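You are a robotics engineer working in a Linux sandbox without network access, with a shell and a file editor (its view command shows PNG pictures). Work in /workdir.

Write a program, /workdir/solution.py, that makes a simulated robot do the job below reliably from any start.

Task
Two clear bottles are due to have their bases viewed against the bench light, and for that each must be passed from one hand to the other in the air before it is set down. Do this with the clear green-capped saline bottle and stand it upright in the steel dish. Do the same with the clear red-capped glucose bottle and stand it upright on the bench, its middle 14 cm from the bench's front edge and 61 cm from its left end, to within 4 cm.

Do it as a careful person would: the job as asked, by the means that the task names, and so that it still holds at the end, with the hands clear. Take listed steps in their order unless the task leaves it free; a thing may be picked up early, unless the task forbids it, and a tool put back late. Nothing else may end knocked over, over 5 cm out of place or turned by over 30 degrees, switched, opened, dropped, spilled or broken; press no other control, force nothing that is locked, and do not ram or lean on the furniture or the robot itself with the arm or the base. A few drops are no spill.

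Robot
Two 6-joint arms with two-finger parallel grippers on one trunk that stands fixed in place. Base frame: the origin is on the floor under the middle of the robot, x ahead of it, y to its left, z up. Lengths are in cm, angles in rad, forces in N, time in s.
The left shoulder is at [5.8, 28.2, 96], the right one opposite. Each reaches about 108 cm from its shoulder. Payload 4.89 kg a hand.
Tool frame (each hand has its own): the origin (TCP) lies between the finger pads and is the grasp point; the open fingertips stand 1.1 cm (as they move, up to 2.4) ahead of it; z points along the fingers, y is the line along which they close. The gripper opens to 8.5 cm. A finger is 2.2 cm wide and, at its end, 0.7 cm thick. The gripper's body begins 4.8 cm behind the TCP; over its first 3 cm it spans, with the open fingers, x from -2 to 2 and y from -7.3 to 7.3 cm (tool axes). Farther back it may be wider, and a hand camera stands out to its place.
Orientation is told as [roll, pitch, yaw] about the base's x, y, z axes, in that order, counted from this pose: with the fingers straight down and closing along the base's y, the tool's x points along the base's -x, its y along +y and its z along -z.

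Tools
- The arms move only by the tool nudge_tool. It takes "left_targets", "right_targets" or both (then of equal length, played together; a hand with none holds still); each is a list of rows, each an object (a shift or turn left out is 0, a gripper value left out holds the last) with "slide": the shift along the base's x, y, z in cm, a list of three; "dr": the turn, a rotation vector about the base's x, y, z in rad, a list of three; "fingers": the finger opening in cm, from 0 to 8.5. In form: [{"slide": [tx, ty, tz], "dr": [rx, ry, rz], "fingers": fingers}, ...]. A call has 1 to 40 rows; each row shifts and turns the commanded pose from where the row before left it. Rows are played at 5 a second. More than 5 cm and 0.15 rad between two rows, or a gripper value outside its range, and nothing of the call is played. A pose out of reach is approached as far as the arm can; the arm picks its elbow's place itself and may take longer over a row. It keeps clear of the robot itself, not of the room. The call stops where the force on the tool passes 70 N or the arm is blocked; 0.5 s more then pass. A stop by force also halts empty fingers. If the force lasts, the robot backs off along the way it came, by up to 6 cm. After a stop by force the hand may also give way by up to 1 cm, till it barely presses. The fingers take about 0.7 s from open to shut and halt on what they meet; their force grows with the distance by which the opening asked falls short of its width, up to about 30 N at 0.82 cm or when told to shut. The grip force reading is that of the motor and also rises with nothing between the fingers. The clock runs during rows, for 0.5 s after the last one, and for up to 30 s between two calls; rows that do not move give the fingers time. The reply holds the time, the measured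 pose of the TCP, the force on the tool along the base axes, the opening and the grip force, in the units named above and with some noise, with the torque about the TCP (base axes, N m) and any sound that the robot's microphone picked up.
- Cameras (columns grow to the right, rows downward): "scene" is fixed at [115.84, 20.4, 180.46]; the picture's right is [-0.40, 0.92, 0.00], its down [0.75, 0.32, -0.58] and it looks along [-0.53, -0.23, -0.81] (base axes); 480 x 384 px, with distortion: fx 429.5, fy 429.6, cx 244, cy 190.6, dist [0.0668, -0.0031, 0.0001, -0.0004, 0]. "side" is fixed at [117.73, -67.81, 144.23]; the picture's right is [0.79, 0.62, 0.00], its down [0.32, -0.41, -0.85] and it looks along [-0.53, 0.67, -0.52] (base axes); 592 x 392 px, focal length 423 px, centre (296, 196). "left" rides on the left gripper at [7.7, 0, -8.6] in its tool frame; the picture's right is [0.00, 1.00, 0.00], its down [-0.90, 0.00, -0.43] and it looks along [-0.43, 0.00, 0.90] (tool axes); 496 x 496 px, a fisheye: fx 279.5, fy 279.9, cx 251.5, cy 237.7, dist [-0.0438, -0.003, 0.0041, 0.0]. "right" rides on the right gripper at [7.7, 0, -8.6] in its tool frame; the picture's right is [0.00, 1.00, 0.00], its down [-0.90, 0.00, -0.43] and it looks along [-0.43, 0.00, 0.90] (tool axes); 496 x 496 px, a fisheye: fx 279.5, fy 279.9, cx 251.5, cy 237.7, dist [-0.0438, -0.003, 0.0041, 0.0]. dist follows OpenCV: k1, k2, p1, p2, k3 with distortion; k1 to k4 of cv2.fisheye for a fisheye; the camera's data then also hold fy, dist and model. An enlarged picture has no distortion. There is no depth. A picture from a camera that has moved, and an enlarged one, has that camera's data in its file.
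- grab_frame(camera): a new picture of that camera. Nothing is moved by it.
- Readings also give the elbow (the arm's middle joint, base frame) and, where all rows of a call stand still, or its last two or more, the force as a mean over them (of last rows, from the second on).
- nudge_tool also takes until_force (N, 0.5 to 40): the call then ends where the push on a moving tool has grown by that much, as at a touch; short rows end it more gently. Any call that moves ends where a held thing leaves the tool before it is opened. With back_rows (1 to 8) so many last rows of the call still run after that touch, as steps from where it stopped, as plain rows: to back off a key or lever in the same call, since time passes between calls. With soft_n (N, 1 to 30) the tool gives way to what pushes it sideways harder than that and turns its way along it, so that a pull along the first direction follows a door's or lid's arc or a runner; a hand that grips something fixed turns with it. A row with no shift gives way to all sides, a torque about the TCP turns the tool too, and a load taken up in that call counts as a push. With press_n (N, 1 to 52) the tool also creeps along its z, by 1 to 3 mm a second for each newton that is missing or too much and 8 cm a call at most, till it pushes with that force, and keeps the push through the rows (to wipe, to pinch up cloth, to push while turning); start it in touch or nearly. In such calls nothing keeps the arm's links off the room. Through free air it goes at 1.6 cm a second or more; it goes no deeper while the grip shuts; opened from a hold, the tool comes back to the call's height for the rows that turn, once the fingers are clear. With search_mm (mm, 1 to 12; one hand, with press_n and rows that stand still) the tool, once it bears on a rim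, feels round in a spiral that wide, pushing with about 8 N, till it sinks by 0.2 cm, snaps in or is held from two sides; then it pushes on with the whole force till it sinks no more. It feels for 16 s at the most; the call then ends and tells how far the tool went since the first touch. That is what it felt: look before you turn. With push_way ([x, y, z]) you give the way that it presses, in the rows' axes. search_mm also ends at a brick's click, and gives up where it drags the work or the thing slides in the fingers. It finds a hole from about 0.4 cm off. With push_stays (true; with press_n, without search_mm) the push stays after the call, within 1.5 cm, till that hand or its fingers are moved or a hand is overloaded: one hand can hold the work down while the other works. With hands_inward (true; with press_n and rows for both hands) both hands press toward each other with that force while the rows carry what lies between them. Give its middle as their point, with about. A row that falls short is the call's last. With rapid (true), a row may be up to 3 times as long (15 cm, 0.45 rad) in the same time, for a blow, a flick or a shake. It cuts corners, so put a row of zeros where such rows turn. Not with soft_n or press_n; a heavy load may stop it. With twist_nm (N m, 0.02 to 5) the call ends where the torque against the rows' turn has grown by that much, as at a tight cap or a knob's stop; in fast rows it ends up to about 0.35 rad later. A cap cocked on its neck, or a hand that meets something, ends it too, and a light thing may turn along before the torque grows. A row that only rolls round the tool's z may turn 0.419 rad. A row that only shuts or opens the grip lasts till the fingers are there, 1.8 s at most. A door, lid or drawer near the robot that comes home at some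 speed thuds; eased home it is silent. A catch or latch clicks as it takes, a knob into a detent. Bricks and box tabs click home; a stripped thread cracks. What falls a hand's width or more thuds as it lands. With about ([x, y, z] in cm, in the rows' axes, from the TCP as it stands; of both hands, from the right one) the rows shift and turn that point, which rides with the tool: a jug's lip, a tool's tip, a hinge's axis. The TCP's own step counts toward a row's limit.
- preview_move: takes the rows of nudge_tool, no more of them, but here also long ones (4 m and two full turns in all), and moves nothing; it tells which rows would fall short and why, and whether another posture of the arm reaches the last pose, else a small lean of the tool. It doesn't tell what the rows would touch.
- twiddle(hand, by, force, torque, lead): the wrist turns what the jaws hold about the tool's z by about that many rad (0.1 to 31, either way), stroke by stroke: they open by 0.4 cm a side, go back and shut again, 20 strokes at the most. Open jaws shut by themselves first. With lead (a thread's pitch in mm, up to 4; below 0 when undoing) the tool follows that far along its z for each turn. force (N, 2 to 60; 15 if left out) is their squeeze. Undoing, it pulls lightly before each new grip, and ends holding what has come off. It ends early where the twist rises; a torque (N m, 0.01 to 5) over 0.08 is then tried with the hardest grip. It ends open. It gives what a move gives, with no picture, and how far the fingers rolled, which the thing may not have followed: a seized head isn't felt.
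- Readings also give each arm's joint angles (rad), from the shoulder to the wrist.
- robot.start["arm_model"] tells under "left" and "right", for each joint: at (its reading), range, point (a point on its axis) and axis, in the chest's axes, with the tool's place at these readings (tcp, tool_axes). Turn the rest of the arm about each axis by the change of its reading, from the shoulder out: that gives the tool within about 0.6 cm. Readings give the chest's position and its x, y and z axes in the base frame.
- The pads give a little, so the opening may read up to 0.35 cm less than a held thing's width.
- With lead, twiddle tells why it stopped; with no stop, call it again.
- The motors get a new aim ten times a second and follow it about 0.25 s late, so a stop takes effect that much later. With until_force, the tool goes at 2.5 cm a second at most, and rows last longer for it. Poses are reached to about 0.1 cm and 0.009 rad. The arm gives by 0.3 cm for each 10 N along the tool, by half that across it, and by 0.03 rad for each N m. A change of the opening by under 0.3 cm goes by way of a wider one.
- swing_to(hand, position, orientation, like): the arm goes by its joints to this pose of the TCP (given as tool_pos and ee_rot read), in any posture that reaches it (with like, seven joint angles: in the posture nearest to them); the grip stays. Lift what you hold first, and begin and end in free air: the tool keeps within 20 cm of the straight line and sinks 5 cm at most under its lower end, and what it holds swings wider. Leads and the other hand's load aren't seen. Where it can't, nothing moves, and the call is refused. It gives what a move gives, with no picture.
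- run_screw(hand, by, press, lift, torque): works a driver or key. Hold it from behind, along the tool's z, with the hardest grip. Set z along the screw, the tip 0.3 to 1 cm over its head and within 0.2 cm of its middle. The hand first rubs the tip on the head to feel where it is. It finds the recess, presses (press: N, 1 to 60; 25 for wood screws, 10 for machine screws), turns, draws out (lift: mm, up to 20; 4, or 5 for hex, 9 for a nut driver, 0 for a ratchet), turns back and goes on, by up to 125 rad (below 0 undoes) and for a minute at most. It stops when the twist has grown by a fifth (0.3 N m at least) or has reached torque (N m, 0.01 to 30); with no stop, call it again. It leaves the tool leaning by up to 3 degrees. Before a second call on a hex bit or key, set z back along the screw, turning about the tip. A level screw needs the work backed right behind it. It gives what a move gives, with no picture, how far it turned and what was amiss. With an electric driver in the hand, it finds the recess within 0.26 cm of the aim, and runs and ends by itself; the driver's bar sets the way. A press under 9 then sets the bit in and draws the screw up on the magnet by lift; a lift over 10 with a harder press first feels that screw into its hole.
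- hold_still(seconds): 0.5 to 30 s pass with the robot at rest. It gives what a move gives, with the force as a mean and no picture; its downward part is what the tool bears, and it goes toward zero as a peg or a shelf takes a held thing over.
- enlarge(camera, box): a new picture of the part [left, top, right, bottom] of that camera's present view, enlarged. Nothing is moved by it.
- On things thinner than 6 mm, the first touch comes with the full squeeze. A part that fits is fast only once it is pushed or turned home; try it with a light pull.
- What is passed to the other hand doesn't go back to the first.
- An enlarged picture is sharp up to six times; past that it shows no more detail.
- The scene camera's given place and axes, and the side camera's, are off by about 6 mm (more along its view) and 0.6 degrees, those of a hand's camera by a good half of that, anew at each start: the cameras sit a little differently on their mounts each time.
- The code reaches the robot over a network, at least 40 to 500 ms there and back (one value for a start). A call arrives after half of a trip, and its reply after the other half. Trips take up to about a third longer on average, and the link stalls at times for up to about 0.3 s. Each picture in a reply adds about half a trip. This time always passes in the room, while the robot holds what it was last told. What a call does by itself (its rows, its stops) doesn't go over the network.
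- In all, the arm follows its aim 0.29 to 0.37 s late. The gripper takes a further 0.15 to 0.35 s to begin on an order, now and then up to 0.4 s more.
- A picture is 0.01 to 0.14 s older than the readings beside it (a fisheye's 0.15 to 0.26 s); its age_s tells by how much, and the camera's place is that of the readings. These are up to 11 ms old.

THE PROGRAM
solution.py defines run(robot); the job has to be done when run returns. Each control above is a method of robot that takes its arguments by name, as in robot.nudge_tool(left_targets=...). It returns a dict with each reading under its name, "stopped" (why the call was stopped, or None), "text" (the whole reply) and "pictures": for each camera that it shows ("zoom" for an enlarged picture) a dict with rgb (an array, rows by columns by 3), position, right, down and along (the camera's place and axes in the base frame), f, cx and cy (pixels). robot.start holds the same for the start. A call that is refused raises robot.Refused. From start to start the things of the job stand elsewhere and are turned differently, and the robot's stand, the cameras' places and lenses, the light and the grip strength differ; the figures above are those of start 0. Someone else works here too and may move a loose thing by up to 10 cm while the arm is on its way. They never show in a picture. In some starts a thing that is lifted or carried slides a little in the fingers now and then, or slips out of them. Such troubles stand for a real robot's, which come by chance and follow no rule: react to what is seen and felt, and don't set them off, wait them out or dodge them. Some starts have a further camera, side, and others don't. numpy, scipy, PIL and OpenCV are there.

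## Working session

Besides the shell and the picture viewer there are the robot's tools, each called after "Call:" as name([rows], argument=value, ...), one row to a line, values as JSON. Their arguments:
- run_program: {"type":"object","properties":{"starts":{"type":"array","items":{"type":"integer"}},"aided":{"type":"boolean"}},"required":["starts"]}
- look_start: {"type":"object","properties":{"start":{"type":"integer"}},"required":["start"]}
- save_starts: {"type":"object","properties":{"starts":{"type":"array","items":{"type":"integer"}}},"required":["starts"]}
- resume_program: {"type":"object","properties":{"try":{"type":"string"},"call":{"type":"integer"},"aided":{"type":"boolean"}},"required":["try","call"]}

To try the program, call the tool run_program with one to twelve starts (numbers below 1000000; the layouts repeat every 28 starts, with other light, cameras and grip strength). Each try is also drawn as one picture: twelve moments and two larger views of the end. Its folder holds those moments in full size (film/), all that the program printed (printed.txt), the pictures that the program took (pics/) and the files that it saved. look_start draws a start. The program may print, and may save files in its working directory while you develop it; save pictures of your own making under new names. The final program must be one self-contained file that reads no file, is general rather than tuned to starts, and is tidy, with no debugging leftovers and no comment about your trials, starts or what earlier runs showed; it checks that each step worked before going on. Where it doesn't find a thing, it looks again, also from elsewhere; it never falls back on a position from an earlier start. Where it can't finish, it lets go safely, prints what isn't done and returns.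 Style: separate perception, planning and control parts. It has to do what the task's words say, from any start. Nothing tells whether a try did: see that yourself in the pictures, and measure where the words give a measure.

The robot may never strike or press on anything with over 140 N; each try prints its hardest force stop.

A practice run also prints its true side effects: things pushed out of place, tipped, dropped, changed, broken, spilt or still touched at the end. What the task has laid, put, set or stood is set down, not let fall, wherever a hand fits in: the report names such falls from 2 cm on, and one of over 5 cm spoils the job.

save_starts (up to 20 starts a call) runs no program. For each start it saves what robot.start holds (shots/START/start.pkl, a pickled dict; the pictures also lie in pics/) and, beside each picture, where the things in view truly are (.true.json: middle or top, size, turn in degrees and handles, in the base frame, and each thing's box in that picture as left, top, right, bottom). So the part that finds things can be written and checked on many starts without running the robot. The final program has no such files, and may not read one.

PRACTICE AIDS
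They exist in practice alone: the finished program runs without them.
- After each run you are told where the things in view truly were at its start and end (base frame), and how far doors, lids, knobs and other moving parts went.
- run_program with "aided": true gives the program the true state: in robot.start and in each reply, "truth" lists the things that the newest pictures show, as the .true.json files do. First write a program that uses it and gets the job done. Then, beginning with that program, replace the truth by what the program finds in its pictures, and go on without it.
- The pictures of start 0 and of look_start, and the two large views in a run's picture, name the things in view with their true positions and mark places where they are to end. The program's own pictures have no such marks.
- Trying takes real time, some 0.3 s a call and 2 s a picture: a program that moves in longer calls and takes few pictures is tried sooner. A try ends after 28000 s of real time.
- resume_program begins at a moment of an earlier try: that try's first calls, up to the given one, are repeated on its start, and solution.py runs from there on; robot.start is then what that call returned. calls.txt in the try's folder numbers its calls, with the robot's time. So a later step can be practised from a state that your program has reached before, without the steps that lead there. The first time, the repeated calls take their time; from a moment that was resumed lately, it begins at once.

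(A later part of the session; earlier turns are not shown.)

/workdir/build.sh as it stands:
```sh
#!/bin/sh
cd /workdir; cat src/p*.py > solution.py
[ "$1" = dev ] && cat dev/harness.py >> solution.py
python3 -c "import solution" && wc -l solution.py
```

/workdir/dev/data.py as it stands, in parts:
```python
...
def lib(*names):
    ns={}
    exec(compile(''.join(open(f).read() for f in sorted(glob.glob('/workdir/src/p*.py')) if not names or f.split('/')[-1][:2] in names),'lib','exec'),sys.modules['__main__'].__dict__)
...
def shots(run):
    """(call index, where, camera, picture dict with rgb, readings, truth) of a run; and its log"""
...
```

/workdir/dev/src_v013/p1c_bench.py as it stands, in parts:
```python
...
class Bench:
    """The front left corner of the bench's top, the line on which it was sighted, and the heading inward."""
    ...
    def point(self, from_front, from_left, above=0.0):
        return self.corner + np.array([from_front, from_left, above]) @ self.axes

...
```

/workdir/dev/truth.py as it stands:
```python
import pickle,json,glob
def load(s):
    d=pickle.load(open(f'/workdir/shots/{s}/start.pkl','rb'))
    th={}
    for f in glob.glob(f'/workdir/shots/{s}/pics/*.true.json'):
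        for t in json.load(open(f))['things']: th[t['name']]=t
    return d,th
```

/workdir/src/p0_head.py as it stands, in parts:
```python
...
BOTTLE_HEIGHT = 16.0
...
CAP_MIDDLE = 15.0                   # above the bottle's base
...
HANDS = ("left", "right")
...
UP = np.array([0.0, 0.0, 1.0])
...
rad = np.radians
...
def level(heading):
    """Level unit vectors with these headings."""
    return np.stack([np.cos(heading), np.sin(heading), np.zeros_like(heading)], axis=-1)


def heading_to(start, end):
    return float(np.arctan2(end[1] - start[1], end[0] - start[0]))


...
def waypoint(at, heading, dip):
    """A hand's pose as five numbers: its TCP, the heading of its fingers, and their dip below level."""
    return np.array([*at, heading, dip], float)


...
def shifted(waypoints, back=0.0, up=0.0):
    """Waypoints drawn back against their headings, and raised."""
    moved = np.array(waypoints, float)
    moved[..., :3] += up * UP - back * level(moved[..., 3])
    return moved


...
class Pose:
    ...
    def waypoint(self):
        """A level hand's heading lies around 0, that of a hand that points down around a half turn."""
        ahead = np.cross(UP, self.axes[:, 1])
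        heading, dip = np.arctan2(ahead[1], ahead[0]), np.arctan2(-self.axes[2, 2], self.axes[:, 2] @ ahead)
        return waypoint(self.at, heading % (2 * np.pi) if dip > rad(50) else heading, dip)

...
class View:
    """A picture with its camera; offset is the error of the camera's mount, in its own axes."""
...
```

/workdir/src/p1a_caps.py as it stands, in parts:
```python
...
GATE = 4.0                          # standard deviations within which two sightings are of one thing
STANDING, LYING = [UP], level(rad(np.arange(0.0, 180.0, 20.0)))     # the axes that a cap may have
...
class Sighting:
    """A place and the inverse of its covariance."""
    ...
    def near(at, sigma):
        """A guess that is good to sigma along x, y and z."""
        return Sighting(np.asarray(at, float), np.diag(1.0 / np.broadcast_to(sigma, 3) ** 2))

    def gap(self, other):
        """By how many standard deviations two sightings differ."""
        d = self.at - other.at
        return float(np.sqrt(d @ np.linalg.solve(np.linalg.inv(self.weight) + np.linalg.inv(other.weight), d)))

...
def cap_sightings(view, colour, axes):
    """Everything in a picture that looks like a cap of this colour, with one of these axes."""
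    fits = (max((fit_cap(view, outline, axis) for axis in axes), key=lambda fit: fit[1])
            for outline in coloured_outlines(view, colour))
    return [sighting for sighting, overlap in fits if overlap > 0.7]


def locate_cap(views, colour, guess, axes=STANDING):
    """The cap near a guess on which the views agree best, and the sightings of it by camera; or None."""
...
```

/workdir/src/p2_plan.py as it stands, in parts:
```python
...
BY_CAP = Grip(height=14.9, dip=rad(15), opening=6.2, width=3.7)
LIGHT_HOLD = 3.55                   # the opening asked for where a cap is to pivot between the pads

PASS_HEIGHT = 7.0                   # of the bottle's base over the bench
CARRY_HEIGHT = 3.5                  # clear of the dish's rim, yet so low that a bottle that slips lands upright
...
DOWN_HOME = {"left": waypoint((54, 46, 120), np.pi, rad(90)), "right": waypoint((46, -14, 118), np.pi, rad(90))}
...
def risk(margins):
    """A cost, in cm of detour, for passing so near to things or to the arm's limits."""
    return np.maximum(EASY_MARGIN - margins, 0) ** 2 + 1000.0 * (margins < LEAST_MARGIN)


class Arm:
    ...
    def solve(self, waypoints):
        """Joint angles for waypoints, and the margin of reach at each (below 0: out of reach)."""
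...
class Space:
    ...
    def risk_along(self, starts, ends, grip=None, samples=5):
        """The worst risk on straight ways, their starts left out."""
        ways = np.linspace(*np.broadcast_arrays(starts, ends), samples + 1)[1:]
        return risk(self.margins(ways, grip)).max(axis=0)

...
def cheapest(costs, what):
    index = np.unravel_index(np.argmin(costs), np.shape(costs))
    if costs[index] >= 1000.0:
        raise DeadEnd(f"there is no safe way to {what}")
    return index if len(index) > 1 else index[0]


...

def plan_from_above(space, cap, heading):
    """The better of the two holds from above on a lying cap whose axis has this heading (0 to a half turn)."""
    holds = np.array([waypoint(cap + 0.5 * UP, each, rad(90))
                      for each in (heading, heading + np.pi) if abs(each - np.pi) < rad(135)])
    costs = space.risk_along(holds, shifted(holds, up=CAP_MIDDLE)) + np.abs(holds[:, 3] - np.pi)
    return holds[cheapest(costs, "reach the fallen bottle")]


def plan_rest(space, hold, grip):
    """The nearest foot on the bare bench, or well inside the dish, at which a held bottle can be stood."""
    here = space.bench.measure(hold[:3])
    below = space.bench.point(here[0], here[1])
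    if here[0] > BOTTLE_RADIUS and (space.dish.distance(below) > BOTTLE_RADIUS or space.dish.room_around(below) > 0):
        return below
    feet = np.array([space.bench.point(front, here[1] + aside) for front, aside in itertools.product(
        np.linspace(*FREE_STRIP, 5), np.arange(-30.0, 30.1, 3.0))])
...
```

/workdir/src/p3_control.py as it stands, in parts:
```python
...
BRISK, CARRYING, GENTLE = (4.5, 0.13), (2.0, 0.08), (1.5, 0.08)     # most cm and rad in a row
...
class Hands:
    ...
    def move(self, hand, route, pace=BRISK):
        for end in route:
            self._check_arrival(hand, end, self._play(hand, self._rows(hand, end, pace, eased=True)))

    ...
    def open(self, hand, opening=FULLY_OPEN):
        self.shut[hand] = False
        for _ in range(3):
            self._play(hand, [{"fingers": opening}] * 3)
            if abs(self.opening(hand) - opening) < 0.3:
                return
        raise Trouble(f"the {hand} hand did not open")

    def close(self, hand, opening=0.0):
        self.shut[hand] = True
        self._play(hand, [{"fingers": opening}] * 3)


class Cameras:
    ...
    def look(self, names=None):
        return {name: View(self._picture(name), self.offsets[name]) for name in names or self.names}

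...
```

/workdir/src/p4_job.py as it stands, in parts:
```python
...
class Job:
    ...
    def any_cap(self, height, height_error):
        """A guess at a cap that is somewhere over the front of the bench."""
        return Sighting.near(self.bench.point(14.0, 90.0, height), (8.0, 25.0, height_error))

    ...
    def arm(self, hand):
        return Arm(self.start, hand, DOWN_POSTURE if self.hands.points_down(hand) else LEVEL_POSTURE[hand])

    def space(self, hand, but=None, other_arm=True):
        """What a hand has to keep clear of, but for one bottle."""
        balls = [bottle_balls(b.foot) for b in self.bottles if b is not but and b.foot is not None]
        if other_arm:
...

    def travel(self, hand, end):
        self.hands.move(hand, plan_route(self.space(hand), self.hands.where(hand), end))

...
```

```bash
cd /workdir && cat src/p4_job.py
```

```text
# ======================================================================================
# The job
# ======================================================================================

ATTEMPTS, DEAD_ENDS = 20, 3         # the most for each bottle
MOST_SLIDE = {BY_BODY: 2.3, BY_CAP: 1.6}


@contextmanager
def if_possible(what):
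    """For a step of tidying up: its trouble is told, and the next step still gets its turn."""
    try:
        yield
    except Trouble as trouble:
        print(f"Could not {what}: {trouble}.")


@dataclass
class Bottle:
    """A bottle and how far its part of the job has come. The taker is the hand on the side of its place."""
    name: str
    colour: str
    taker: str
    into_dish: bool
    foot: np.ndarray = None         # while it is upright
    fallen_cap: np.ndarray = None   # while it lies
    passed: bool = False
    placed: bool = False

    @property
    def giver(self):
        return OTHER[self.taker]

    @property
    def keeper(self):
        """The hand that may pick it up: once passed, a bottle stays with the taker."""
        return self.taker if self.passed else self.giver


class Job:
    def __init__(self, robot):
        self.hands = Hands(robot)
        self.cameras = Cameras(robot, self.hands)
        self.start = robot.start
        self.bottles = [Bottle("saline bottle", "green", taker="right", into_dish=True),
                        Bottle("glucose bottle", "red", taker="left", into_dish=False)]
        self.bench = self.dish = None

    # ---- Finding things ----------------------------------------------------------------

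    def survey(self):
        """Measures the bench, brings both arms into their level posture, and finds the things."""
        self.hands.move("right", [DOWN_HOME["right"]])
        self.hands.swing("right", HOME["right"], LEVEL_POSTURE["right"])
        self.bench = self.find_bench()
        self.hands.move("left", [DOWN_HOME["left"]])
        self.hands.swing("left", HOME["left"], LEVEL_POSTURE["left"])
        if self.bench is None:
            raise Trouble("the bench's front left corner was not found")
        for hand in HANDS:
            self.cameras.refine_mount(hand)

        def both_caps(views):
            caps = [locate_cap(views, bottle.colour, self.any_cap(CAP_MIDDLE, 5.0)) for bottle in self.bottles]
            return (views, caps) if all(caps) and np.ptp([cap[2] for cap, _ in caps]) < 2.0 else None

        views, caps = self.search(both_caps, "a bottle")
        self.cameras.align_fixed(views, caps)
        for bottle, (cap, _) in zip(self.bottles, caps):
            bottle.foot = cap - CAP_MIDDLE * UP
        self.bench.height = np.mean([bottle.foot[2] for bottle in self.bottles])
        self.find_dish()

    def find_bench(self):
        """Looks down on the bench's left end from one place after another."""
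        for lookout in CORNER_LOOKOUTS:
            self.hands.move("left", [lookout])
            bench = locate_bench(self.cameras.look(["left"])["left"])
            if bench:
                return bench
        return None

    def search(self, find, what):
        """What find makes of all cameras' views; while that is nothing, the hands look from elsewhere."""
        found = find(self.cameras.look())
        for hand, lookout in LOOKOUTS:
            if found is None:
                self.travel(hand, lookout)
                found = find(self.cameras.look())
                self.travel(hand, HOME[hand])
        if found is None:
            raise Trouble(f"{what} was not found")
        return found

    def any_cap(self, height, height_error):
        """A guess at a cap that is somewhere over the front of the bench."""
        return Sighting.near(self.bench.point(14.0, 90.0, height), (8.0, 25.0, height_error))

    def find_bottle(self, bottle):
        """Finds a bottle, standing or lying. One fixed camera alone can't tell which."""
        def find(views):
            for axes, height, error in ((STANDING, CAP_MIDDLE, 0.4), (LYING, BOTTLE_RADIUS + 1.0, 1.5)):
                cap, sightings = locate_cap(views, bottle.colour, self.any_cap(height, error), axes) or (None, {})
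                if len(sightings) > 1 or set(sightings) & set(HANDS):
                    return (cap - CAP_MIDDLE * UP, None) if axes is STANDING else (None, cap)
            return None

        bottle.foot, bottle.fallen_cap = self.search(find, f"the {bottle.name}")

    def find_dish(self):
        middle = self.bench.point(16.0, 122.0, DISH_FLOOR)
        self.dish = self.search(lambda views: locate_dish(views, middle, (18.0, 34.0), 0.4), "the steel dish")

    def dish_has_moved(self, cameras=None):
        """Looks at the dish once more, and takes note if it is elsewhere now."""
        views = self.cameras.look(cameras)
        dish = locate_dish(views, self.dish.at, (13.0, 13.0), 0.3)
        if dish is None or dish_support(views, dish) < 1.2 * dish_support(views, self.dish):
            return False
        self.dish = dish
        return True

    def cap_near(self, bottle, foot, error, cameras):
        """The cap of a bottle whose foot is thought to be here; all cameras look if these don't see it."""
        guess = Sighting.near(foot + CAP_MIDDLE * UP, error)
        found = (locate_cap(self.cameras.look(cameras), bottle.colour, guess)
                 or locate_cap(self.cameras.look(), bottle.colour, guess))
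        if found is None:
            raise Trouble(f"the {bottle.name} is not where it was")
        return found[0]

    def check_hold(self, bottle, hand, grip, cameras=None):
        """Makes sure by the opening and by sight that a hand holds the bottle well, and notes its foot."""
        if abs(self.hands.opening(hand) - grip.width) > 0.3:
            raise Trouble(f"the {bottle.name} slipped in or out of the {hand} hand")
        expected = self.hands.pose(hand).at - grip.height * UP
        bottle.foot = self.cap_near(bottle, expected, (1.0, 1.0, 1.2), cameras or [hand]) - CAP_MIDDLE * UP
        if np.linalg.norm(bottle.foot - expected) > MOST_SLIDE[grip]:
            raise Trouble(f"the {bottle.name} slid too far in the {hand} hand")

    def goal(self, bottle):
        if bottle.into_dish:
            return np.append(self.dish.at[:2], self.bench.height + DISH_FLOOR)
        return self.bench.point(FROM_FRONT_EDGE, FROM_LEFT_END)

    def is_in_place(self, bottle):
        self.find_bottle(bottle)
        if bottle.foot is None:
            return False
        if bottle.into_dish:
            self.dish_has_moved()
            return self.dish.room_around(bottle.foot) > -0.5
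        return flat_distance(bottle.foot, self.goal(bottle)) < PLACE_TOLERANCE / 2

    # ---- Moving ------------------------------------------------------------------------

    def arm(self, hand):
        return Arm(self.start, hand, DOWN_POSTURE if self.hands.points_down(hand) else LEVEL_POSTURE[hand])

    def space(self, hand, but=None, other_arm=True):
        """What a hand has to keep clear of, but for one bottle."""
        balls = [bottle_balls(b.foot) for b in self.bottles if b is not but and b.foot is not None]
        if other_arm:
            balls.append(self.arm(OTHER[hand]).balls(self.hands.joints(OTHER[hand])[None])[0])
        return Space(self.arm(hand), self.bench, self.dish, np.vstack([np.empty((0, 4)), *balls]))

    def travel(self, hand, end):
        self.hands.move(hand, plan_route(self.space(hand), self.hands.where(hand), end))

    def carry(self, bottle, hand, grip, route):
        """Moves a held bottle. A bottle held by its body can sink into the fingers unnoticed: it goes in short legs."""
        for end in route:
            start = self.hands.where(hand)
            legs = 1 + int(flat_distance(start, end) / 5.0) * (grip is BY_BODY)
            for point in np.linspace(start, end, legs + 1)[1:]:
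                self.hands.move(hand, [point], CARRYING)
                self.check_hold(bottle, hand, grip)

    def draw_back(self, hand):
        """Takes an open hand away from the bottle between its fingers."""
        here = self.hands.where(hand)
        self.hands.move(hand, [shifted(here, BACK_OFF * np.cos(here[4]), BACK_OFF * np.sin(here[4]))], CARRYING)

    def go_home(self, hand):
        """Rises over the bottles' tops and goes back to the waiting pose."""
        if not self.hands.is_at(hand, HOME[hand]):
            here = self.hands.where(hand)
            rise = self.bench.height + BOTTLE_HEIGHT + 5.0 - here[2]
            if rise > 1.0:
                self.hands.move(hand, [shifted(here, up=rise)])
            if self.hands.points_down(hand):
                self.travel(hand, DOWN_HOME[hand])
                self.hands.swing(hand, HOME[hand], LEVEL_POSTURE[hand])
            else:
                self.travel(hand, HOME[hand])
        if self.hands.opening(hand) < FULLY_OPEN - 0.3:
            self.hands.open(hand)

    # ---- The steps ---------------------------------------------------------------------

    def pick(self, bottle, hand, grip, lift):
        """Goes in to a standing bottle, looking at each stop, and lifts it."""
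        heading = plan_heading(self.space(hand, but=bottle), bottle.foot, grip)
        planned_for = bottle.foot
        self.travel(hand, shifted(grip.at(bottle.foot, heading), FAR_LOOK, 4.0))
        for back, up, error, most in ((NEAR_LOOK, 2.0, 4.0, 3.0), (0.0, 0.0, 2.0, 2.0)):
            bottle.foot = self.cap_near(bottle, bottle.foot, (error, error, 0.6), [hand]) - CAP_MIDDLE * UP
            if flat_distance(bottle.foot, planned_for) > most:
                raise Trouble(f"the {bottle.name} has been moved")
            planned_for = bottle.foot
            self.hands.move(hand, [shifted(grip.at(bottle.foot, heading), back, up)], GENTLE if up == 0.0 else CARRYING)
        self.grasp(bottle, hand, grip)
        if self.dish.distance(bottle.foot) > 0.0:
            self.bench.height = bottle.foot[2]
        self.carry(bottle, hand, grip, [shifted(self.hands.where(hand), up=lift)])

    def grasp(self, bottle, hand, grip):
        """Shuts a hand that is seen to have the bottle between its fingers."""
        bottle.foot = self.cap_near(bottle, bottle.foot, (1.0, 1.0, 1.0), [hand]) - CAP_MIDDLE * UP
        hold = grip.at(bottle.foot, self.hands.where(hand)[3])
        miss = np.linalg.norm(hold[:3] - self.hands.pose(hand).at)
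        if miss > 1.6:
            raise Trouble(f"the {bottle.name} is not between the fingers of the {hand} hand")
        if miss > 0.45:
            self.hands.move(hand, [hold], GENTLE)
        self.hands.close(hand)
        self.check_hold(bottle, hand, grip)

    def hand_over(self, bottle):
        """The giver holds the bottle out in the air; the taker gets it by the cap; the giver lets go."""
        giver, taker = bottle.giver, bottle.taker
        offer, heading = plan_pass(self.space(giver, bottle, other_arm=False), self.space(taker, bottle, other_arm=False),
                                   self.hands.where(giver), self.goal(bottle))
        self.carry(bottle, giver, BY_BODY, [shifted(offer, up=self.hands.pose(giver).at[2] - bottle.foot[2] - BY_BODY.height)])
        self.hands.open(taker, BY_CAP.opening)
        self.travel(taker, shifted(BY_CAP.at(bottle.foot, heading), NEAR_LOOK + 1.0))
        self.check_hold(bottle, giver, BY_BODY, HANDS)
        if self.hands.feel(taker, BY_CAP.at(bottle.foot, heading), step=0.5, force=6.0):
            raise Trouble(f"the {taker} hand touched something on its way to the cap")
        self.grasp(bottle, taker, BY_CAP)
        self.hands.open(giver)
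        self.check_hold(bottle, taker, BY_CAP)
        bottle.passed = True
        self.draw_back(giver)
        self.go_home(giver)
        self.check_hold(bottle, taker, BY_CAP)

    def set_down(self, bottle):
        """Carries the bottle over its place and lowers it until it is felt to stand."""
        hand, watchers = bottle.taker, self.cameras.fixed + [bottle.giver]
        came_from = self.hands.where(hand)
        if bottle.into_dish:
            self.dish_has_moved(watchers)
        for _ in range(3):
            goal, space = self.goal(bottle), self.space(hand, but=bottle)
            in_hand = self.hands.pose(hand).to_tool(bottle.foot + BY_CAP.height * UP)
            over = BY_CAP.at(goal + CARRY_HEIGHT * UP, plan_heading(space, goal, BY_CAP))
            over[:3] -= tool_axes(over) @ in_hand
            here = self.hands.where(hand)
            lowered = shifted(here, up=over[2] - here[2])
            self.carry(bottle, hand, BY_CAP, [lowered, *plan_route(space, lowered, over, BY_CAP)])
            if not (bottle.into_dish and self.dish_has_moved(watchers)):
                break
        touched = self.hands.feel(hand, shifted(self.hands.where(hand), up=goal[2] - bottle.foot[2] - 1.2), step=0.3)
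        self.check_hold(bottle, hand, BY_CAP)
        if not touched or bottle.foot[2] > goal[2] + 0.7:
            back = shifted(came_from, up=over[2] - came_from[2])
            self.carry(bottle, hand, BY_CAP, [over, *plan_route(space, over, back, BY_CAP)])
            raise Trouble(f"the {bottle.name} did not come to stand at the height of its place")
        self.hands.open(hand, BY_CAP.opening)
        self.draw_back(hand)
        self.go_home(hand)

    def stand_up(self, bottle):
        """Takes a fallen bottle lightly by the cap, from above, so that it swings upright as it is lifted."""
        hand = bottle.keeper
        self.hands.open(hand, BY_CAP.opening)
        self.hands.swing(hand, DOWN_HOME[hand], DOWN_POSTURE)
        self.travel(hand, np.append(bottle.fallen_cap + 14.0 * UP, DOWN_HOME[hand][3:]))
        views = self.cameras.look([hand])
        cap, _ = locate_cap(views, bottle.colour, Sighting.near(bottle.fallen_cap, 3.0), LYING) or (None, None)
        if cap is None:
            raise Trouble(f"the fallen {bottle.name} is not where it was")
        hold = plan_from_above(self.space(hand), cap, lying_heading(views[hand], bottle.colour, cap))
        self.travel(hand, shifted(hold, up=6.0))
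        if self.hands.feel(hand, hold, step=0.5):
            raise Trouble(f"the {hand} hand touched something on its way to the fallen {bottle.name}")
        self.hands.close(hand, LIGHT_HOLD)
        self.hands.move(hand, [shifted(hold, up=self.bench.height + CARRY_HEIGHT + BY_CAP.height - hold[2])], GENTLE)
        self.hands.close(hand)
        if not self.hands.holds(hand):
            raise Trouble(f"the fallen {bottle.name} did not come up with the {hand} hand")
        self.clear_hands(bottle)

    def put_aside(self, bottle, hand):
        """Stands whatever a hand still holds on the nearest flat spot."""
        here = self.hands.where(hand)
        grip = BY_BODY if self.hands.opening(hand) > BY_BODY.width - 0.3 else BY_CAP
        foot = plan_rest(self.space(hand, but=bottle), here, grip)
        if flat_distance(foot, here) > 0.5:
            raised = shifted(here, up=max(foot[2] + CARRY_HEIGHT + grip.height - here[2], 0.0))
            self.hands.move(hand, [raised, np.append(foot[:2], raised[2:])], CARRYING)
        here = self.hands.where(hand)
        self.hands.feel(hand, shifted(here, up=foot[2] + grip.height - 2.0 - here[2]), step=0.3)

    def clear_hands(self, bottle):
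        """After a trouble: leaves the bottle standing, and both hands open at their waiting poses."""
        order = [bottle.taker, bottle.giver]
        if self.hands.holds(bottle.taker) and not self.hands.holds(bottle.giver):
            order.reverse()
        for hand in order:
            if self.hands.holds(hand) and not self.hands.holds(OTHER[hand]):
                with if_possible(f"put the {bottle.name} down"):
                    self.put_aside(bottle, hand)
            with if_possible(f"free the {hand} hand"):
                if self.hands.holds(hand):
                    self.hands.open(hand, FULLY_OPEN if hand == bottle.giver else BY_CAP.opening)
                elif self.hands.shut[hand]:
                    self.hands.move(hand, [shifted(self.hands.where(hand), up=6.0)], CARRYING)
                if self.bench.measure(self.hands.pose(hand).at)[0] > -4.0 and not self.hands.points_down(hand):
                    self.draw_back(hand)
            bottle.foot = None
            with if_possible(f"take the {hand} hand home"):
                self.go_home(hand)

    def deliver(self, bottle):
        """Passes and places one bottle, starting over from a fresh look after each trouble."""
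        dead_ends = 0
        for _ in range(ATTEMPTS):
            for each in self.bottles:
                self.find_bottle(each)
            fallen = next((each for each in self.bottles if each.foot is None), None)
            try:
                if fallen:
                    print(f"The {fallen.name} has fallen over.")
                    self.stand_up(fallen)
                    self.dish_has_moved()
                    continue
                if bottle.passed:
                    self.pick(bottle, bottle.taker, BY_CAP, CARRY_HEIGHT)
                else:
                    self.pick(bottle, bottle.giver, BY_BODY, PASS_HEIGHT)
                    self.hand_over(bottle)
                self.set_down(bottle)
            except Trouble as trouble:
                print(f"Trouble with the {bottle.name}: {trouble}.")
                self.clear_hands(fallen or bottle)
                dead_ends += isinstance(trouble, DeadEnd)
                if dead_ends == DEAD_ENDS:
                    raise
                self.dish_has_moved()
                continue
            bottle.placed = self.is_in_place(bottle)
            if bottle.placed:
                return
        raise Trouble(f"the {bottle.name} did not get to its place in {ATTEMPTS} attempts")

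    def do(self):
        self.survey()
        for _ in range(3):
            for bottle in self.bottles:
                if not bottle.placed:
                    self.deliver(bottle)
            for bottle in self.bottles:
                bottle.placed = self.is_in_place(bottle)
            if all(bottle.placed for bottle in self.bottles):
                return

    def report(self):
        for bottle in self.bottles:
            place = "in the steel dish" if bottle.into_dish else "at its place on the bench"
            if bottle.placed:
                print(f"Done: the {bottle.name} was passed from hand to hand and stands {place}.")
            else:
                print(f"Not done: the {bottle.name} {'was' if bottle.passed else 'was not'} passed, "
                      f"and does not stand {place}.")


def run(robot):
    job = Job(robot)
    try:
        job.do()
    except Trouble as trouble:
        print(f"Stopped: {trouble}.")
    job.report()
```

```bash
cd /workdir && cat dev/e_fall.py dev/harness.py && cat dev/an.py | head -40 && ls -d */ | head -30 && ls tries 2>/dev/null | tail -5
```

```text
# ---- toppling experiment (development only) ----
CYCLES = 4
def _do(self):
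    rng = np.random.default_rng(int(self.hands.robot.start['pictures']['scene']['rgb'].sum()))
    H = self.hands; known = {}
    def truth():
        for cam in ('scene', 'left', 'right'):
            known.update({t['name']: t for t in H.robot.grab_frame(camera=cam)['truth']})
        return known
    def state(b):
        t = truth(); return f"{np.round(t[b.name]['centre'][:2]).astype(int)} t{t[b.name]['tilt']} d{np.round(t['steel dish']['centre'][:2]).astype(int)}"
    self.survey()
    for b in self.bottles: b.passed = True
    for n in range(CYCLES):
        b = self.bottles[1 if n == 0 else 0]; hand = b.taker
        try:
            self.find_bottle(b)
            if b.foot is None: continue
            if b.into_dish:
                self.pick(b, hand, BY_CAP, 3.9)
                start = self.bench.point(14.0, 90.0); way = np.linspace(start, self.goal(b), 200)
                rim = way[np.argmax(self.dish.beyond_rim(way).max(axis=1) < 0)]
                at = rim + rng.uniform(-2.8, 3.3) * unit(way[-1] - way[0]); at[2] = self.bench.height + 3.9
                self.carry(b, hand, BY_CAP, plan_route(self.space(hand, but=b), H.where(hand), BY_CAP.at(at, plan_heading(self.space(hand, but=b), at - 3.9 * UP, BY_CAP)), BY_CAP))
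                H._play(hand, [{'fingers': 8.5}] * 6); H.shut[hand] = False
                H.move(hand, [shifted(H.where(hand), up=6)]); b.foot = None; self.draw_back(hand); self.go_home(hand)
            else:
                self.pick(b, hand, BY_CAP, 3.5)
                at = self.bench.point(rng.uniform(4, 6), rng.uniform(55, 65), 0.1); heading = rad(rng.uniform(-40, 40))
                self.carry(b, hand, BY_CAP, [BY_CAP.at(at + 3 * UP, heading), BY_CAP.at(at, heading)])
                H.open(hand, 8.5); push = heading + rad(rng.choice([-90, 90, 0, 0]))
                if push == heading:
                    H.move(hand, [shifted(H.where(hand), 5)]); H.close(hand)
                    H._play(hand, [{'slide': (2 * level(np.array(push))).tolist()}] * 5); H.shut[hand] = False
                else: H._play(hand, [{'slide': (2 * level(np.array(push))).tolist()}] * 5)
                H.move(hand, [shifted(H.where(hand), up=6)]); b.foot = None; self.draw_back(hand); self.go_home(hand)
            out = f"{b.name[0]} {state(b)}"
            for k in range(2):
                self.find_bottle(b)
                if b.foot is not None: out += ' | up'; break
                try: self.stand_up(b)
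                except Trouble as t: out += f' | {str(t)[:50]}'; self.clear_hands(b)
                out += f' -> {state(b)}'; self.dish_has_moved()
            print(out)
        except Trouble as t:
            print('setup', str(t)[:70], state(b)); self.clear_hands(b)
Job.do = _do
Job.report = lambda self: None


# ---- development harness (not part of the final program) ----
import pickle, time, traceback
_run = run
HIDE_SIDE = False
class _Spy:
    def __init__(s, robot): s.r, s.start, s.Refused, s.log = robot, robot.start, robot.Refused, []
    def __getattr__(s, name):
        def call(**k):
            where = [f.name for f in traceback.extract_stack()[:-1] if f.name not in ('_call', '_play', 'run', '<module>', 'do', '_picture', '<dictcomp>', 'look')][-4:]
            try: o = getattr(s.r, name)(**k)
            except Exception as e:
                s.log.append((name, k, where, {'error': str(e)})); raise
            s.log.append((name, k, where, {a: (b if a != 'pictures' else {c: {x: y for x, y in p.items() if x != 'rgb'} for c, p in b.items()}) for a, b in o.items()}))
            return o
        return call
def run(robot):
    spy = _Spy(robot)
    if HIDE_SIDE and int(robot.start['pictures']['scene']['rgb'].sum()) % 2:
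        spy.start = {**robot.start, 'pictures': {k: v for k, v in robot.start['pictures'].items() if k != 'side'}}
    init = Job.__init__
    def keep(self, r): init(self, r); spy.job = self
    Job.__init__ = keep
    try: _run(spy)
    finally:
        j = spy.job
        pickle.dump(dict(log=spy.log, start={k: v for k, v in robot.start.items() if k != 'pictures'}, offsets=j.cameras.offsets,
                         bench=j.bench and (j.bench.corner, j.bench.heading), dish=j.dish and (j.dish.at, j.dish.heading),
                         feet=[b.foot for b in j.bottles]), open('log.pkl', 'wb'))
import sys,glob,pickle,numpy as np
from scipy.spatial.transform import Rotation
np.set_printoptions(precision=1,suppress=True,linewidth=200)
def R_of(st,h): return Rotation.from_euler('xyz',st[h+'_ee_rot']).as_matrix()@np.diag([-1.,1,-1])
def trace(f,lo=0,hi=999):
    L=pickle.load(open(f,'rb'))
    for i,(name,k,where,o) in enumerate(L['log'],1):
        if not lo<=i<=hi or name=='grab_frame': continue
        s=f"{i} {'>'.join(w for w in where[-2:])} {name[:5]} {k.get('camera','')}"
        if 'time' in o and 'left_tool_pos' in o:
            h='left' if 'left_targets' in k or k.get('hand')=='left' else 'right'
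            s+=f"t{o['time']:.1f} {h[0]} {np.array(o[h+'_tool_pos'])} F{np.array(o[h+'_contact_force'])} w{o[h+'_gripper_width']} {(o['stopped'] or '')[:70]}"
        if 'error' in o: s+=o['error']
        for t in o.get('truth',[]):
            if t['name'] in('saline bottle','glucose bottle') and name!='grab_frame': s+=f" {t['name'][0]}{np.array(t['centre'])}t{t['tilt']}"
        print(s)
def events(f):
    L=pickle.load(open(f,'rb'));st=L['start'];last={};out=[];F=0
    for i,(name,k,where,o) in enumerate(L['log'],1):
        if 'left_tool_pos' in o:
            st=o;F=max(F,*[np.linalg.norm(o[h+'_contact_force']) for h in('left','right')])
            for l in o['text'].split('\n'):
                if any(w in l for w in('thud','reach','short','blocked','left the')): out.append(f'{i} {where[-2:]} {l[:90]}')
        for t in o.get('truth',[]):
            if t['name'] not in('saline bottle','glucose bottle','steel dish'): continue
            c=np.array(t['centre']);n=t['name']
            held=[h for h in('left','right') if st[h+'_grip_force']>10 and st[h+'_gripper_width']>1.5 and 'bottle' in n and np.linalg.norm(c-st[h+'_tool_pos'])<12]
            cur={h:(c-st[h+'_tool_pos'])@R_of(st,h) for h in held} or {'free':c}
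            for h,v in cur.items():
                if h in last.get(n,{}) and np.linalg.norm(v-last[n][h])>(0.45 if h!='free' else 0.6): out.append(f"{i} {where[-2:]} {n[:3]} {h} d{v-last[n][h]} c{c} tilt{t['tilt']}")
            last[n]=cur
    print(f.split('/')[-2],f'Fmax {F:.0f}',*['\n    '+x for x in out[:14]])
if __name__=='__main__':
    if len(sys.argv)>2: trace(f'/workdir/runs/{sys.argv[1]}/log.pkl',*map(int,sys.argv[2:]))
    else:
        for f in sorted(glob.glob(f'/workdir/runs/{sys.argv[1]}*/log.pkl')): events(f)
dev/
pics/
runs/
shots/
src/
start0/
```

```bash
cd /workdir && cat dev/t_axis.py | head -60; cat dev/data.py | head -60
```

```text
import sys; sys.path.insert(0,'/workdir/dev')
from data import *
lib()
np.set_printoptions(precision=1,suppress=True,linewidth=200)
import os
tiles=[]
for run in sorted(os.path.basename(f) for p in sys.argv[1:] for f in glob.glob(f'/workdir/runs/{p}')):
    S,L=shots(run)
    print(run,'dish',L['dish'][0],np.degrees(L['dish'][1]).round(),'corner',L['bench'][0])
    for i,where,c,pic,st,th in S:
        if 'stand_up' not in where or 'clear_hands' in where: continue
        name,col=('saline bottle','green') if c=='right' else ('glucose bottle','red')
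        t=th[name]; v=View(pic,L['offsets'][c]); cen=np.array(t['centre'])
        f=locate_cap({c:v},col,Sighting.near(cen,6.0),LYING)
        if not f: print(i,'none'); continue
        cap,s=f; ax=level(lying_heading(v,col,cap))
        true=level(rad(np.array(t['yaw']+90.))); true=true*np.sign((cap-cen)@true)
        print(' ',i,c,'cap err',s[c].at-(cen+7*true),'axis',round(np.degrees(np.arctan2(ax[1],ax[0]))),'true',round(t['yaw']+90)%180,'by pos',round(np.degrees(heading_to(cen,cap)))%180)
        p=v.project(cap).astype(int); im=np.pad(pic['rgb'],((110,110),(110,110),(0,0)))[p[1]:p[1]+220,p[0]:p[0]+220].copy()
        cv2.putText(im,f'{run[4:]} {i}',(2,12),0,0.45,(255,255,0),1); tiles.append(im)
while len(tiles)%6: tiles.append(tiles[0]*0)
cv2.imwrite('/workdir/pics/axis.png',np.vstack([np.hstack(tiles[k:k+6]) for k in range(0,len(tiles),6)])[...,::-1])
import pickle,glob,sys,numpy as np
sys.path.insert(0,'/workdir/src')
from scipy.spatial.transform import Rotation
def runs(pat='007_*'):
    for f in sorted(glob.glob(f'/workdir/runs/{pat}/pics.pkl')): yield f.split('/')[-2],pickle.load(open(f,'rb'))
def lib(*names):
    ns={}
    exec(compile(''.join(open(f).read() for f in sorted(glob.glob('/workdir/src/p*.py')) if not names or f.split('/')[-1][:2] in names),'lib','exec'),sys.modules['__main__'].__dict__)
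def T(truth): return {t['name']:t for t in truth}
def R_of(st,h): return Rotation.from_euler('xyz',st[h+'_ee_rot']).as_matrix()@np.diag([-1.,1,-1])
def shots(run):
    """(call index, where, camera, picture dict with rgb, readings, truth) of a run; and its log"""
    import cv2,json
    L=pickle.load(open(f'/workdir/runs/{run}/log.pkl','rb'));out=[];st=L['start'];th=T(st.get('truth',[]))
    files=iter([f for f in sorted(glob.glob(f'/workdir/runs/{run}/pics/*.png')) if '/000_' not in f])
    for i,(name,k,where,o) in enumerate(L['log'],1):
        if 'left_tool_pos' in o: st=o
        th={**th,**T(o.get('truth',[]))}
        if name=='grab_frame':
            c=k['camera'];f=next(files);assert c in f.split('/')[-1]
            im=cv2.imread(f)
            if im is None: continue
            out.append((i,where,c,{**o['pictures'][c],'rgb':im[...,::-1].copy()},st,th))
    return out,L
```

```bash
cd /workdir && cat > dev/t_e.py <<'E'
import sys; sys.path.insert(0,'/workdir/dev')
from data import *
lib()
np.set_printoptions(precision=1,suppress=True,linewidth=200)
S,L=shots('023_start12')
bench=Bench(L['bench'][0],UP,L['bench'][1])
print(open('/workdir/runs/023_start12/printed.txt').read())
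grp=[]
for s in S:
    i,where,c,pic,st,th=s
    if 'find_bottle' in where:
        if grp and grp[-1][-1][0]==i-1 and c not in [g[2] for g in grp[-1]]: grp[-1].append(s)
        else: grp.append([s])
for g in grp:
    th=g[-1][5]['saline bottle']
    if th['tilt']<30: continue
    views={c:View(p,L['offsets'][c]) for i,w,c,p,st,t in g}
    print(g[0][0],th['centre'],th['tilt'],th['yaw'])
    for axes,h,e in((STANDING,15,.4),(LYING,4.4,1.5)):
        guess=Sighting.near(bench.point(14.,90.,h),(8.,25.,e))
        for c,v in views.items(): print('   ',len(axes),c,[(s.at,round(s.gap(guess),1)) for s in cap_sightings(v,'green',axes)])
        r=locate_cap(views,'green',guess,axes); print('  ->',r and (r[0],list(r[1])))
    cv2.imwrite('/workdir/pics/e12.png',np.hstack([cv2.resize(v.rgb,(480,384)) for v in views.values()])[...,::-1])
    break
E
python3 dev/t_e.py 2>&1 | head -40
```

```text
g [85 39] t90 d[ 82 -36] | there is no safe way to move the hand there -> [85 39] t90 d[ 82 -36] | there is no safe way to move the hand there -> [85 39] t90 d[ 82 -36]
s [86 -9] t90 d[ 82 -36] | there is no safe way to move the hand there -> [86 -9] t90 d[ 82 -36] | up

101 [85.8, -8.9, 93.4] 90 170.0
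    1 scene [(array([134.8,  63.8,   4.6]), 5.6)]
    1 right [(array([156.2,   6. , 112.1]), 13.5)]
    1 left [(array([156.2,  -2.7, 112.2]), 13.5), (array([85.2,  1.7, 95.6]), 4.2)]
    1 side [(array([87.5,  2.3, 94.8]), 3.9)]
  -> (array([ 86.7,  21.5, 104.9]), ['side'])
    9 scene [(array([84.1,  9. , 81.4]), 1.3), (array([134.1,  59.6,   9.9]), 5.4)]
    9 right [(array([95.3,  3.9, 87.9]), 2.1)]
    9 left [(array([88.8, -2.9, 92.9]), 0.7)]
    9 side [(array([87.6, -2.1, 93.4]), 0.6)]
  -> (array([87.5, -1.4, 93.7]), ['right', 'scene', 'left', 'side'])
```

```bash
cd /workdir && ls runs | cut -c1-3 | sort | uniq -c | tr '\n' ' '; cat > dev/t_e2.py <<'E'
import sys,os,functools; sys.path.insert(0,'/workdir/dev')
from data import *
lib()
np.set_printoptions(precision=1,suppress=True,linewidth=200)
res=[]
for run in sorted(os.path.basename(f) for p in sys.argv[1:] for f in glob.glob(f'/workdir/runs/{p}')):
    try: S,L=shots(run)
    except Exception as e: print(run,'skip',repr(e)[:40]); continue
    bench=Bench(L['bench'][0],UP,L['bench'][1]); grp=[]
    for s in S:
        i,where,c,pic,st,th=s
        if 'find_bottle' in where:
            if grp and grp[-1][-1][0]==i-1 and c not in [g[2] for g in grp[-1]]: grp[-1].append(s)
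            else: grp.append([s])
    for g in grp[::2]:
        views={c:View(p,L['offsets'][c]) for i,w,c,p,st,t in g}
        for name,col in(('saline bottle','green'),('glucose bottle','red')):
            th=g[-1][5].get(name,{'tilt':0})
            for drop in ((),('side',)):
                vs={c:v for c,v in views.items() if c not in drop}
                if drop and 'side' not in views: continue
                guess=Sighting.near(bench.point(14.,90.,15),(8.,25.,.4))
                r=locate_cap(vs,col,guess)
                if r is None: res.append((th['tilt']>30,-1,0,run,g[0][0],col)); continue
                ok=len(r[1])>1 or bool(set(r[1])&set(HANDS))
                res.append((th['tilt']>30,round(functools.reduce(Sighting.merged,r[1].values()).gap(guess),1) if ok else -2,len(r[1]),run,g[0][0],col))
up=np.array([r[1] for r in res if not r[0]]); print('upright',len(up),np.percentile(up[up>0],[50,90,99,100]),[r for r in res if not r[0] and (r[1]<0 or r[1]>3)][:20])
print('lying',[r[1:3] for r in res if r[0]])
E
(timeout 550 python3 dev/t_e2.py '013_*' 2>&1 | head -20 | cut -c1-1500) & (timeout 550 python3 dev/t_e2.py '023_*' '022_*' 2>&1 | head -20| cut -c1-1500); wait
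```

```text
      1 003       1 004       1 005       8 006      12 007       2 008      12 009      12 010      12 011      12 012      12 013       9 014       8 015       1 016      11 017       9 018       1 019       1 020       5 021       5 022       8 023 upright 200 [0.8 2.1 2.3 2.3] []
lying []
upright 158 [0.8 2.1 3.3 4.3] [(False, 4.3, 3, '023_start7', 98, 'green'), (False, 4.3, 3, '023_start7', 98, 'green')]
lying [(-2, 1), (-2, 1), (-2, 1), (-2, 1), (-2, 1), (-2, 1), (-2, 1), (-1, 0), (-2, 1), (-1, 0), (-1, 0), (-1, 0), (-2, 1), (4.0, 1), (-2, 1), (-2, 1), (-2, 1), (-2, 1), (-1, 0), (-1, 0), (-1, 0), (-1, 0), (-1, 0), (-1, 0), (-1, 0), (-1, 0), (-1, 0), (-1, 0), (-2, 1), (-2, 1), (-1, 0), (-1, 0), (-1, 0), (-1, 0), (-2, 1), (-1, 0), (-1, 0), (-1, 0), (-2, 1), (-1, 0), (-1, 0), (-1, 0), (-1, 0), (-1, 0), (-1, 0), (-1, 0), (-1, 0), (-1, 0), (-1, 0), (-1, 0), (-1, 0), (-1, 0), (-1, 0), (-1, 0), (-1, 0), (-1, 0), (-1, 0), (-1, 0), (-2, 1), (-2, 1), (-1, 0), (-1, 0), (-2, 1), (-2, 1), (-1, 0), (-1, 0), (-2, 1), (-2, 1), (-2, 1), (-1, 0), (-1, 0), (-1, 0), (-1, 0), (-1, 0), (-1, 0), (-1, 0), (-1, 0), (-1, 0), (-1, 0), (-1, 0), (-1, 0), (-1, 0)]
```

```bash
cd /workdir && python3 - <<'E'
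import re
def sub(f,a,b):
    s=open(f).read(); assert s.count(a)==1,(f,a,s.count(a)); open(f,'w').write(s.replace(a,b))
J='src/p4_job.py'; P='src/p2_plan.py'
sub(J,'''                cap, sightings = locate_cap(views, bottle.colour, self.any_cap(height, error), axes) or (None, {})
                if len(sightings) > 1 or set(sightings) & set(HANDS):
''','''                guess = self.any_cap(height, error)
                cap, sightings = locate_cap(views, bottle.colour, guess, axes) or (None, {})
                sure = {camera for camera, sighting in sightings.items() if sighting.gap(guess) < GATE - 0.7}
                if len(sure) > 1 or sure & set(HANDS):
''')
sub(P,'''def plan_from_above(space, cap, heading):
    """The better of the two holds from above on a lying cap whose axis has this heading (0 to a half turn)."""
    holds = np.array([waypoint(cap + 0.5 * UP, each, rad(90))
                      for each in (heading, heading + np.pi) if abs(each - np.pi) < rad(135)])
    costs = space.risk_along(holds, shifted(holds, up=CAP_MIDDLE)) + np.abs(holds[:, 3] - np.pi)
    return holds[cheapest(costs, "reach the fallen bottle")]
''','''def plan_from_above(space, cap, heading):
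    """The better of the two holds from above on a lying cap whose axis has this heading (0 to a half turn)."""
    holds = np.array([waypoint(cap + 0.5 * UP, each, rad(90))
                      for each in (heading, heading + np.pi) if abs(each - np.pi) < rad(135)])
    costs = space.risk_along(holds, shifted(holds, up=4.0)) + np.abs(holds[:, 3] - np.pi)
    return holds[cheapest(costs, "reach the fallen bottle")]


def plan_rise(arm, start, height):
    """The waypoint at this height over another, drawn toward the shoulder as far as the arm's reach needs."""
    pulls = np.arange(0.0, 15.1, 1.5)
    ends = np.tile(shifted(start, up=height - start[2]), (len(pulls), 1))
    ends[:, :3] += np.outer(pulls, level(heading_to(start, arm.points[0])))
    return ends[cheapest(risk(arm.solve(ends)[1]) + 3.0 * pulls, "raise the hand")]
''')
sub(P,'''LIGHT_HOLD = 3.55                   # the opening asked for where a cap is to pivot between the pads
''','''LIGHT_HOLD = 3.55                   # the opening asked for where a cap is to pivot between the pads
HANGING = 16.5                      # from the TCP down to the base of a bottle that has swung upright so
''')
sub(J,'''            here = self.hands.where(hand)
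            rise = self.bench.height + BOTTLE_HEIGHT + 5.0 - here[2]
            if rise > 1.0:
                self.hands.move(hand, [shifted(here, up=rise)])
''','''            here, clear = self.hands.where(hand), self.bench.height + BOTTLE_HEIGHT + 5.0
            if here[2] < clear - 1.0:
                self.hands.move(hand, [plan_rise(self.arm(hand), here, clear)])
''')
sub(J,'''        self.travel(hand, np.append(bottle.fallen_cap + 14.0 * UP, DOWN_HOME[hand][3:]))
        views = self.cameras.look([hand])
        cap, _ = locate_cap(views, bottle.colour, Sighting.near(bottle.fallen_cap, 3.0), LYING) or (None, None)
''','''        arm, cap = self.arm(hand), bottle.fallen_cap
        self.travel(hand, plan_rise(arm, np.append(cap, DOWN_HOME[hand][3:]), cap[2] + 14.0))
        views = self.cameras.look([hand])
        cap, _ = locate_cap(views, bottle.colour, Sighting.near(cap, (3.0, 3.0, 0.6)), LYING) or (None, None)
''')
sub(J,'''        self.travel(hand, shifted(hold, up=6.0))
''','''        self.travel(hand, plan_rise(arm, hold, hold[2] + 6.0))
''')
sub(J,'''        self.hands.move(hand, [shifted(hold, up=self.bench.height + CARRY_HEIGHT + BY_CAP.height - hold[2])], GENTLE)
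        self.hands.close(hand)
''','''        try:
            self.hands.move(hand, [plan_rise(arm, hold, self.bench.height + CARRY_HEIGHT + HANGING)], GENTLE)
        finally:
            self.hands.close(hand)
''')
E
sed -i 's/round(functools.reduce(Sighting.merged,r\[1\].values()).gap(guess),1) if ok else -2/round(min([s.gap(guess) for c,s in r[1].items() if c in HANDS]+sorted(s.gap(guess) for s in r[1].values())[1:2]),1) if ok else -2/' dev/t_e2.py
(timeout 550 python3 dev/t_e2.py '013_*' '012_*' 2>&1 | head -20 | cut -c1-600) & (timeout 550 python3 dev/t_e2.py '023_*' '022_*' '011_*' 2>&1 | head -20| cut -c1-600); wait
```

```text
upright 324 [1.2 1.9 2.2 2.2] []
lying []
upright 310 [1.  2.  2.8 2.8] []
lying [(-2, 1), (-2, 1), (-2, 1), (-2, 1), (-2, 1), (-2, 1), (-2, 1), (-1, 0), (-2, 1), (-1, 0), (-1, 0), (-1, 0), (-2, 1), (4.0, 1), (-2, 1), (-2, 1), (-2, 1), (-2, 1), (-1, 0), (-1, 0), (-1, 0), (-1, 0), (-1, 0), (-1, 0), (-1, 0), (-1, 0), (-1, 0), (-1, 0), (-2, 1), (-2, 1), (-1, 0), (-1, 0), (-1, 0), (-1, 0), (-2, 1), (-1, 0), (-1, 0), (-1, 0), (-2, 1), (-1, 0), (-1, 0), (-1, 0), (-1, 0), (-1, 0), (-1, 0), (-1, 0), (-1, 0), (-1, 0), (-1, 0), (-1, 0), (-1, 0), (-1, 0), (-1, 0), (-1, 0), (-1, 0), (-1, 0), (-1, 0), (-1, 0), (-2, 1), (-2, 1), (-1, 0), (-1, 0), (-2, 1), (-2, 1), (-1, 0), (-1, 0)
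```

```bash
cd /workdir && ./build.sh && (timeout 560 python3 dev/fake.py 0 28 3 2>&1 | tail -5 | cut -c1-300); ./build.sh dev && cat dev/e_fall.py >> solution.py && python3 -c "import solution"
```

```text
1269 solution.py
ok 28 of 28 least pct [3.2 3.4 3.7 4. ] carry 78.0 14s
1299 solution.py
```

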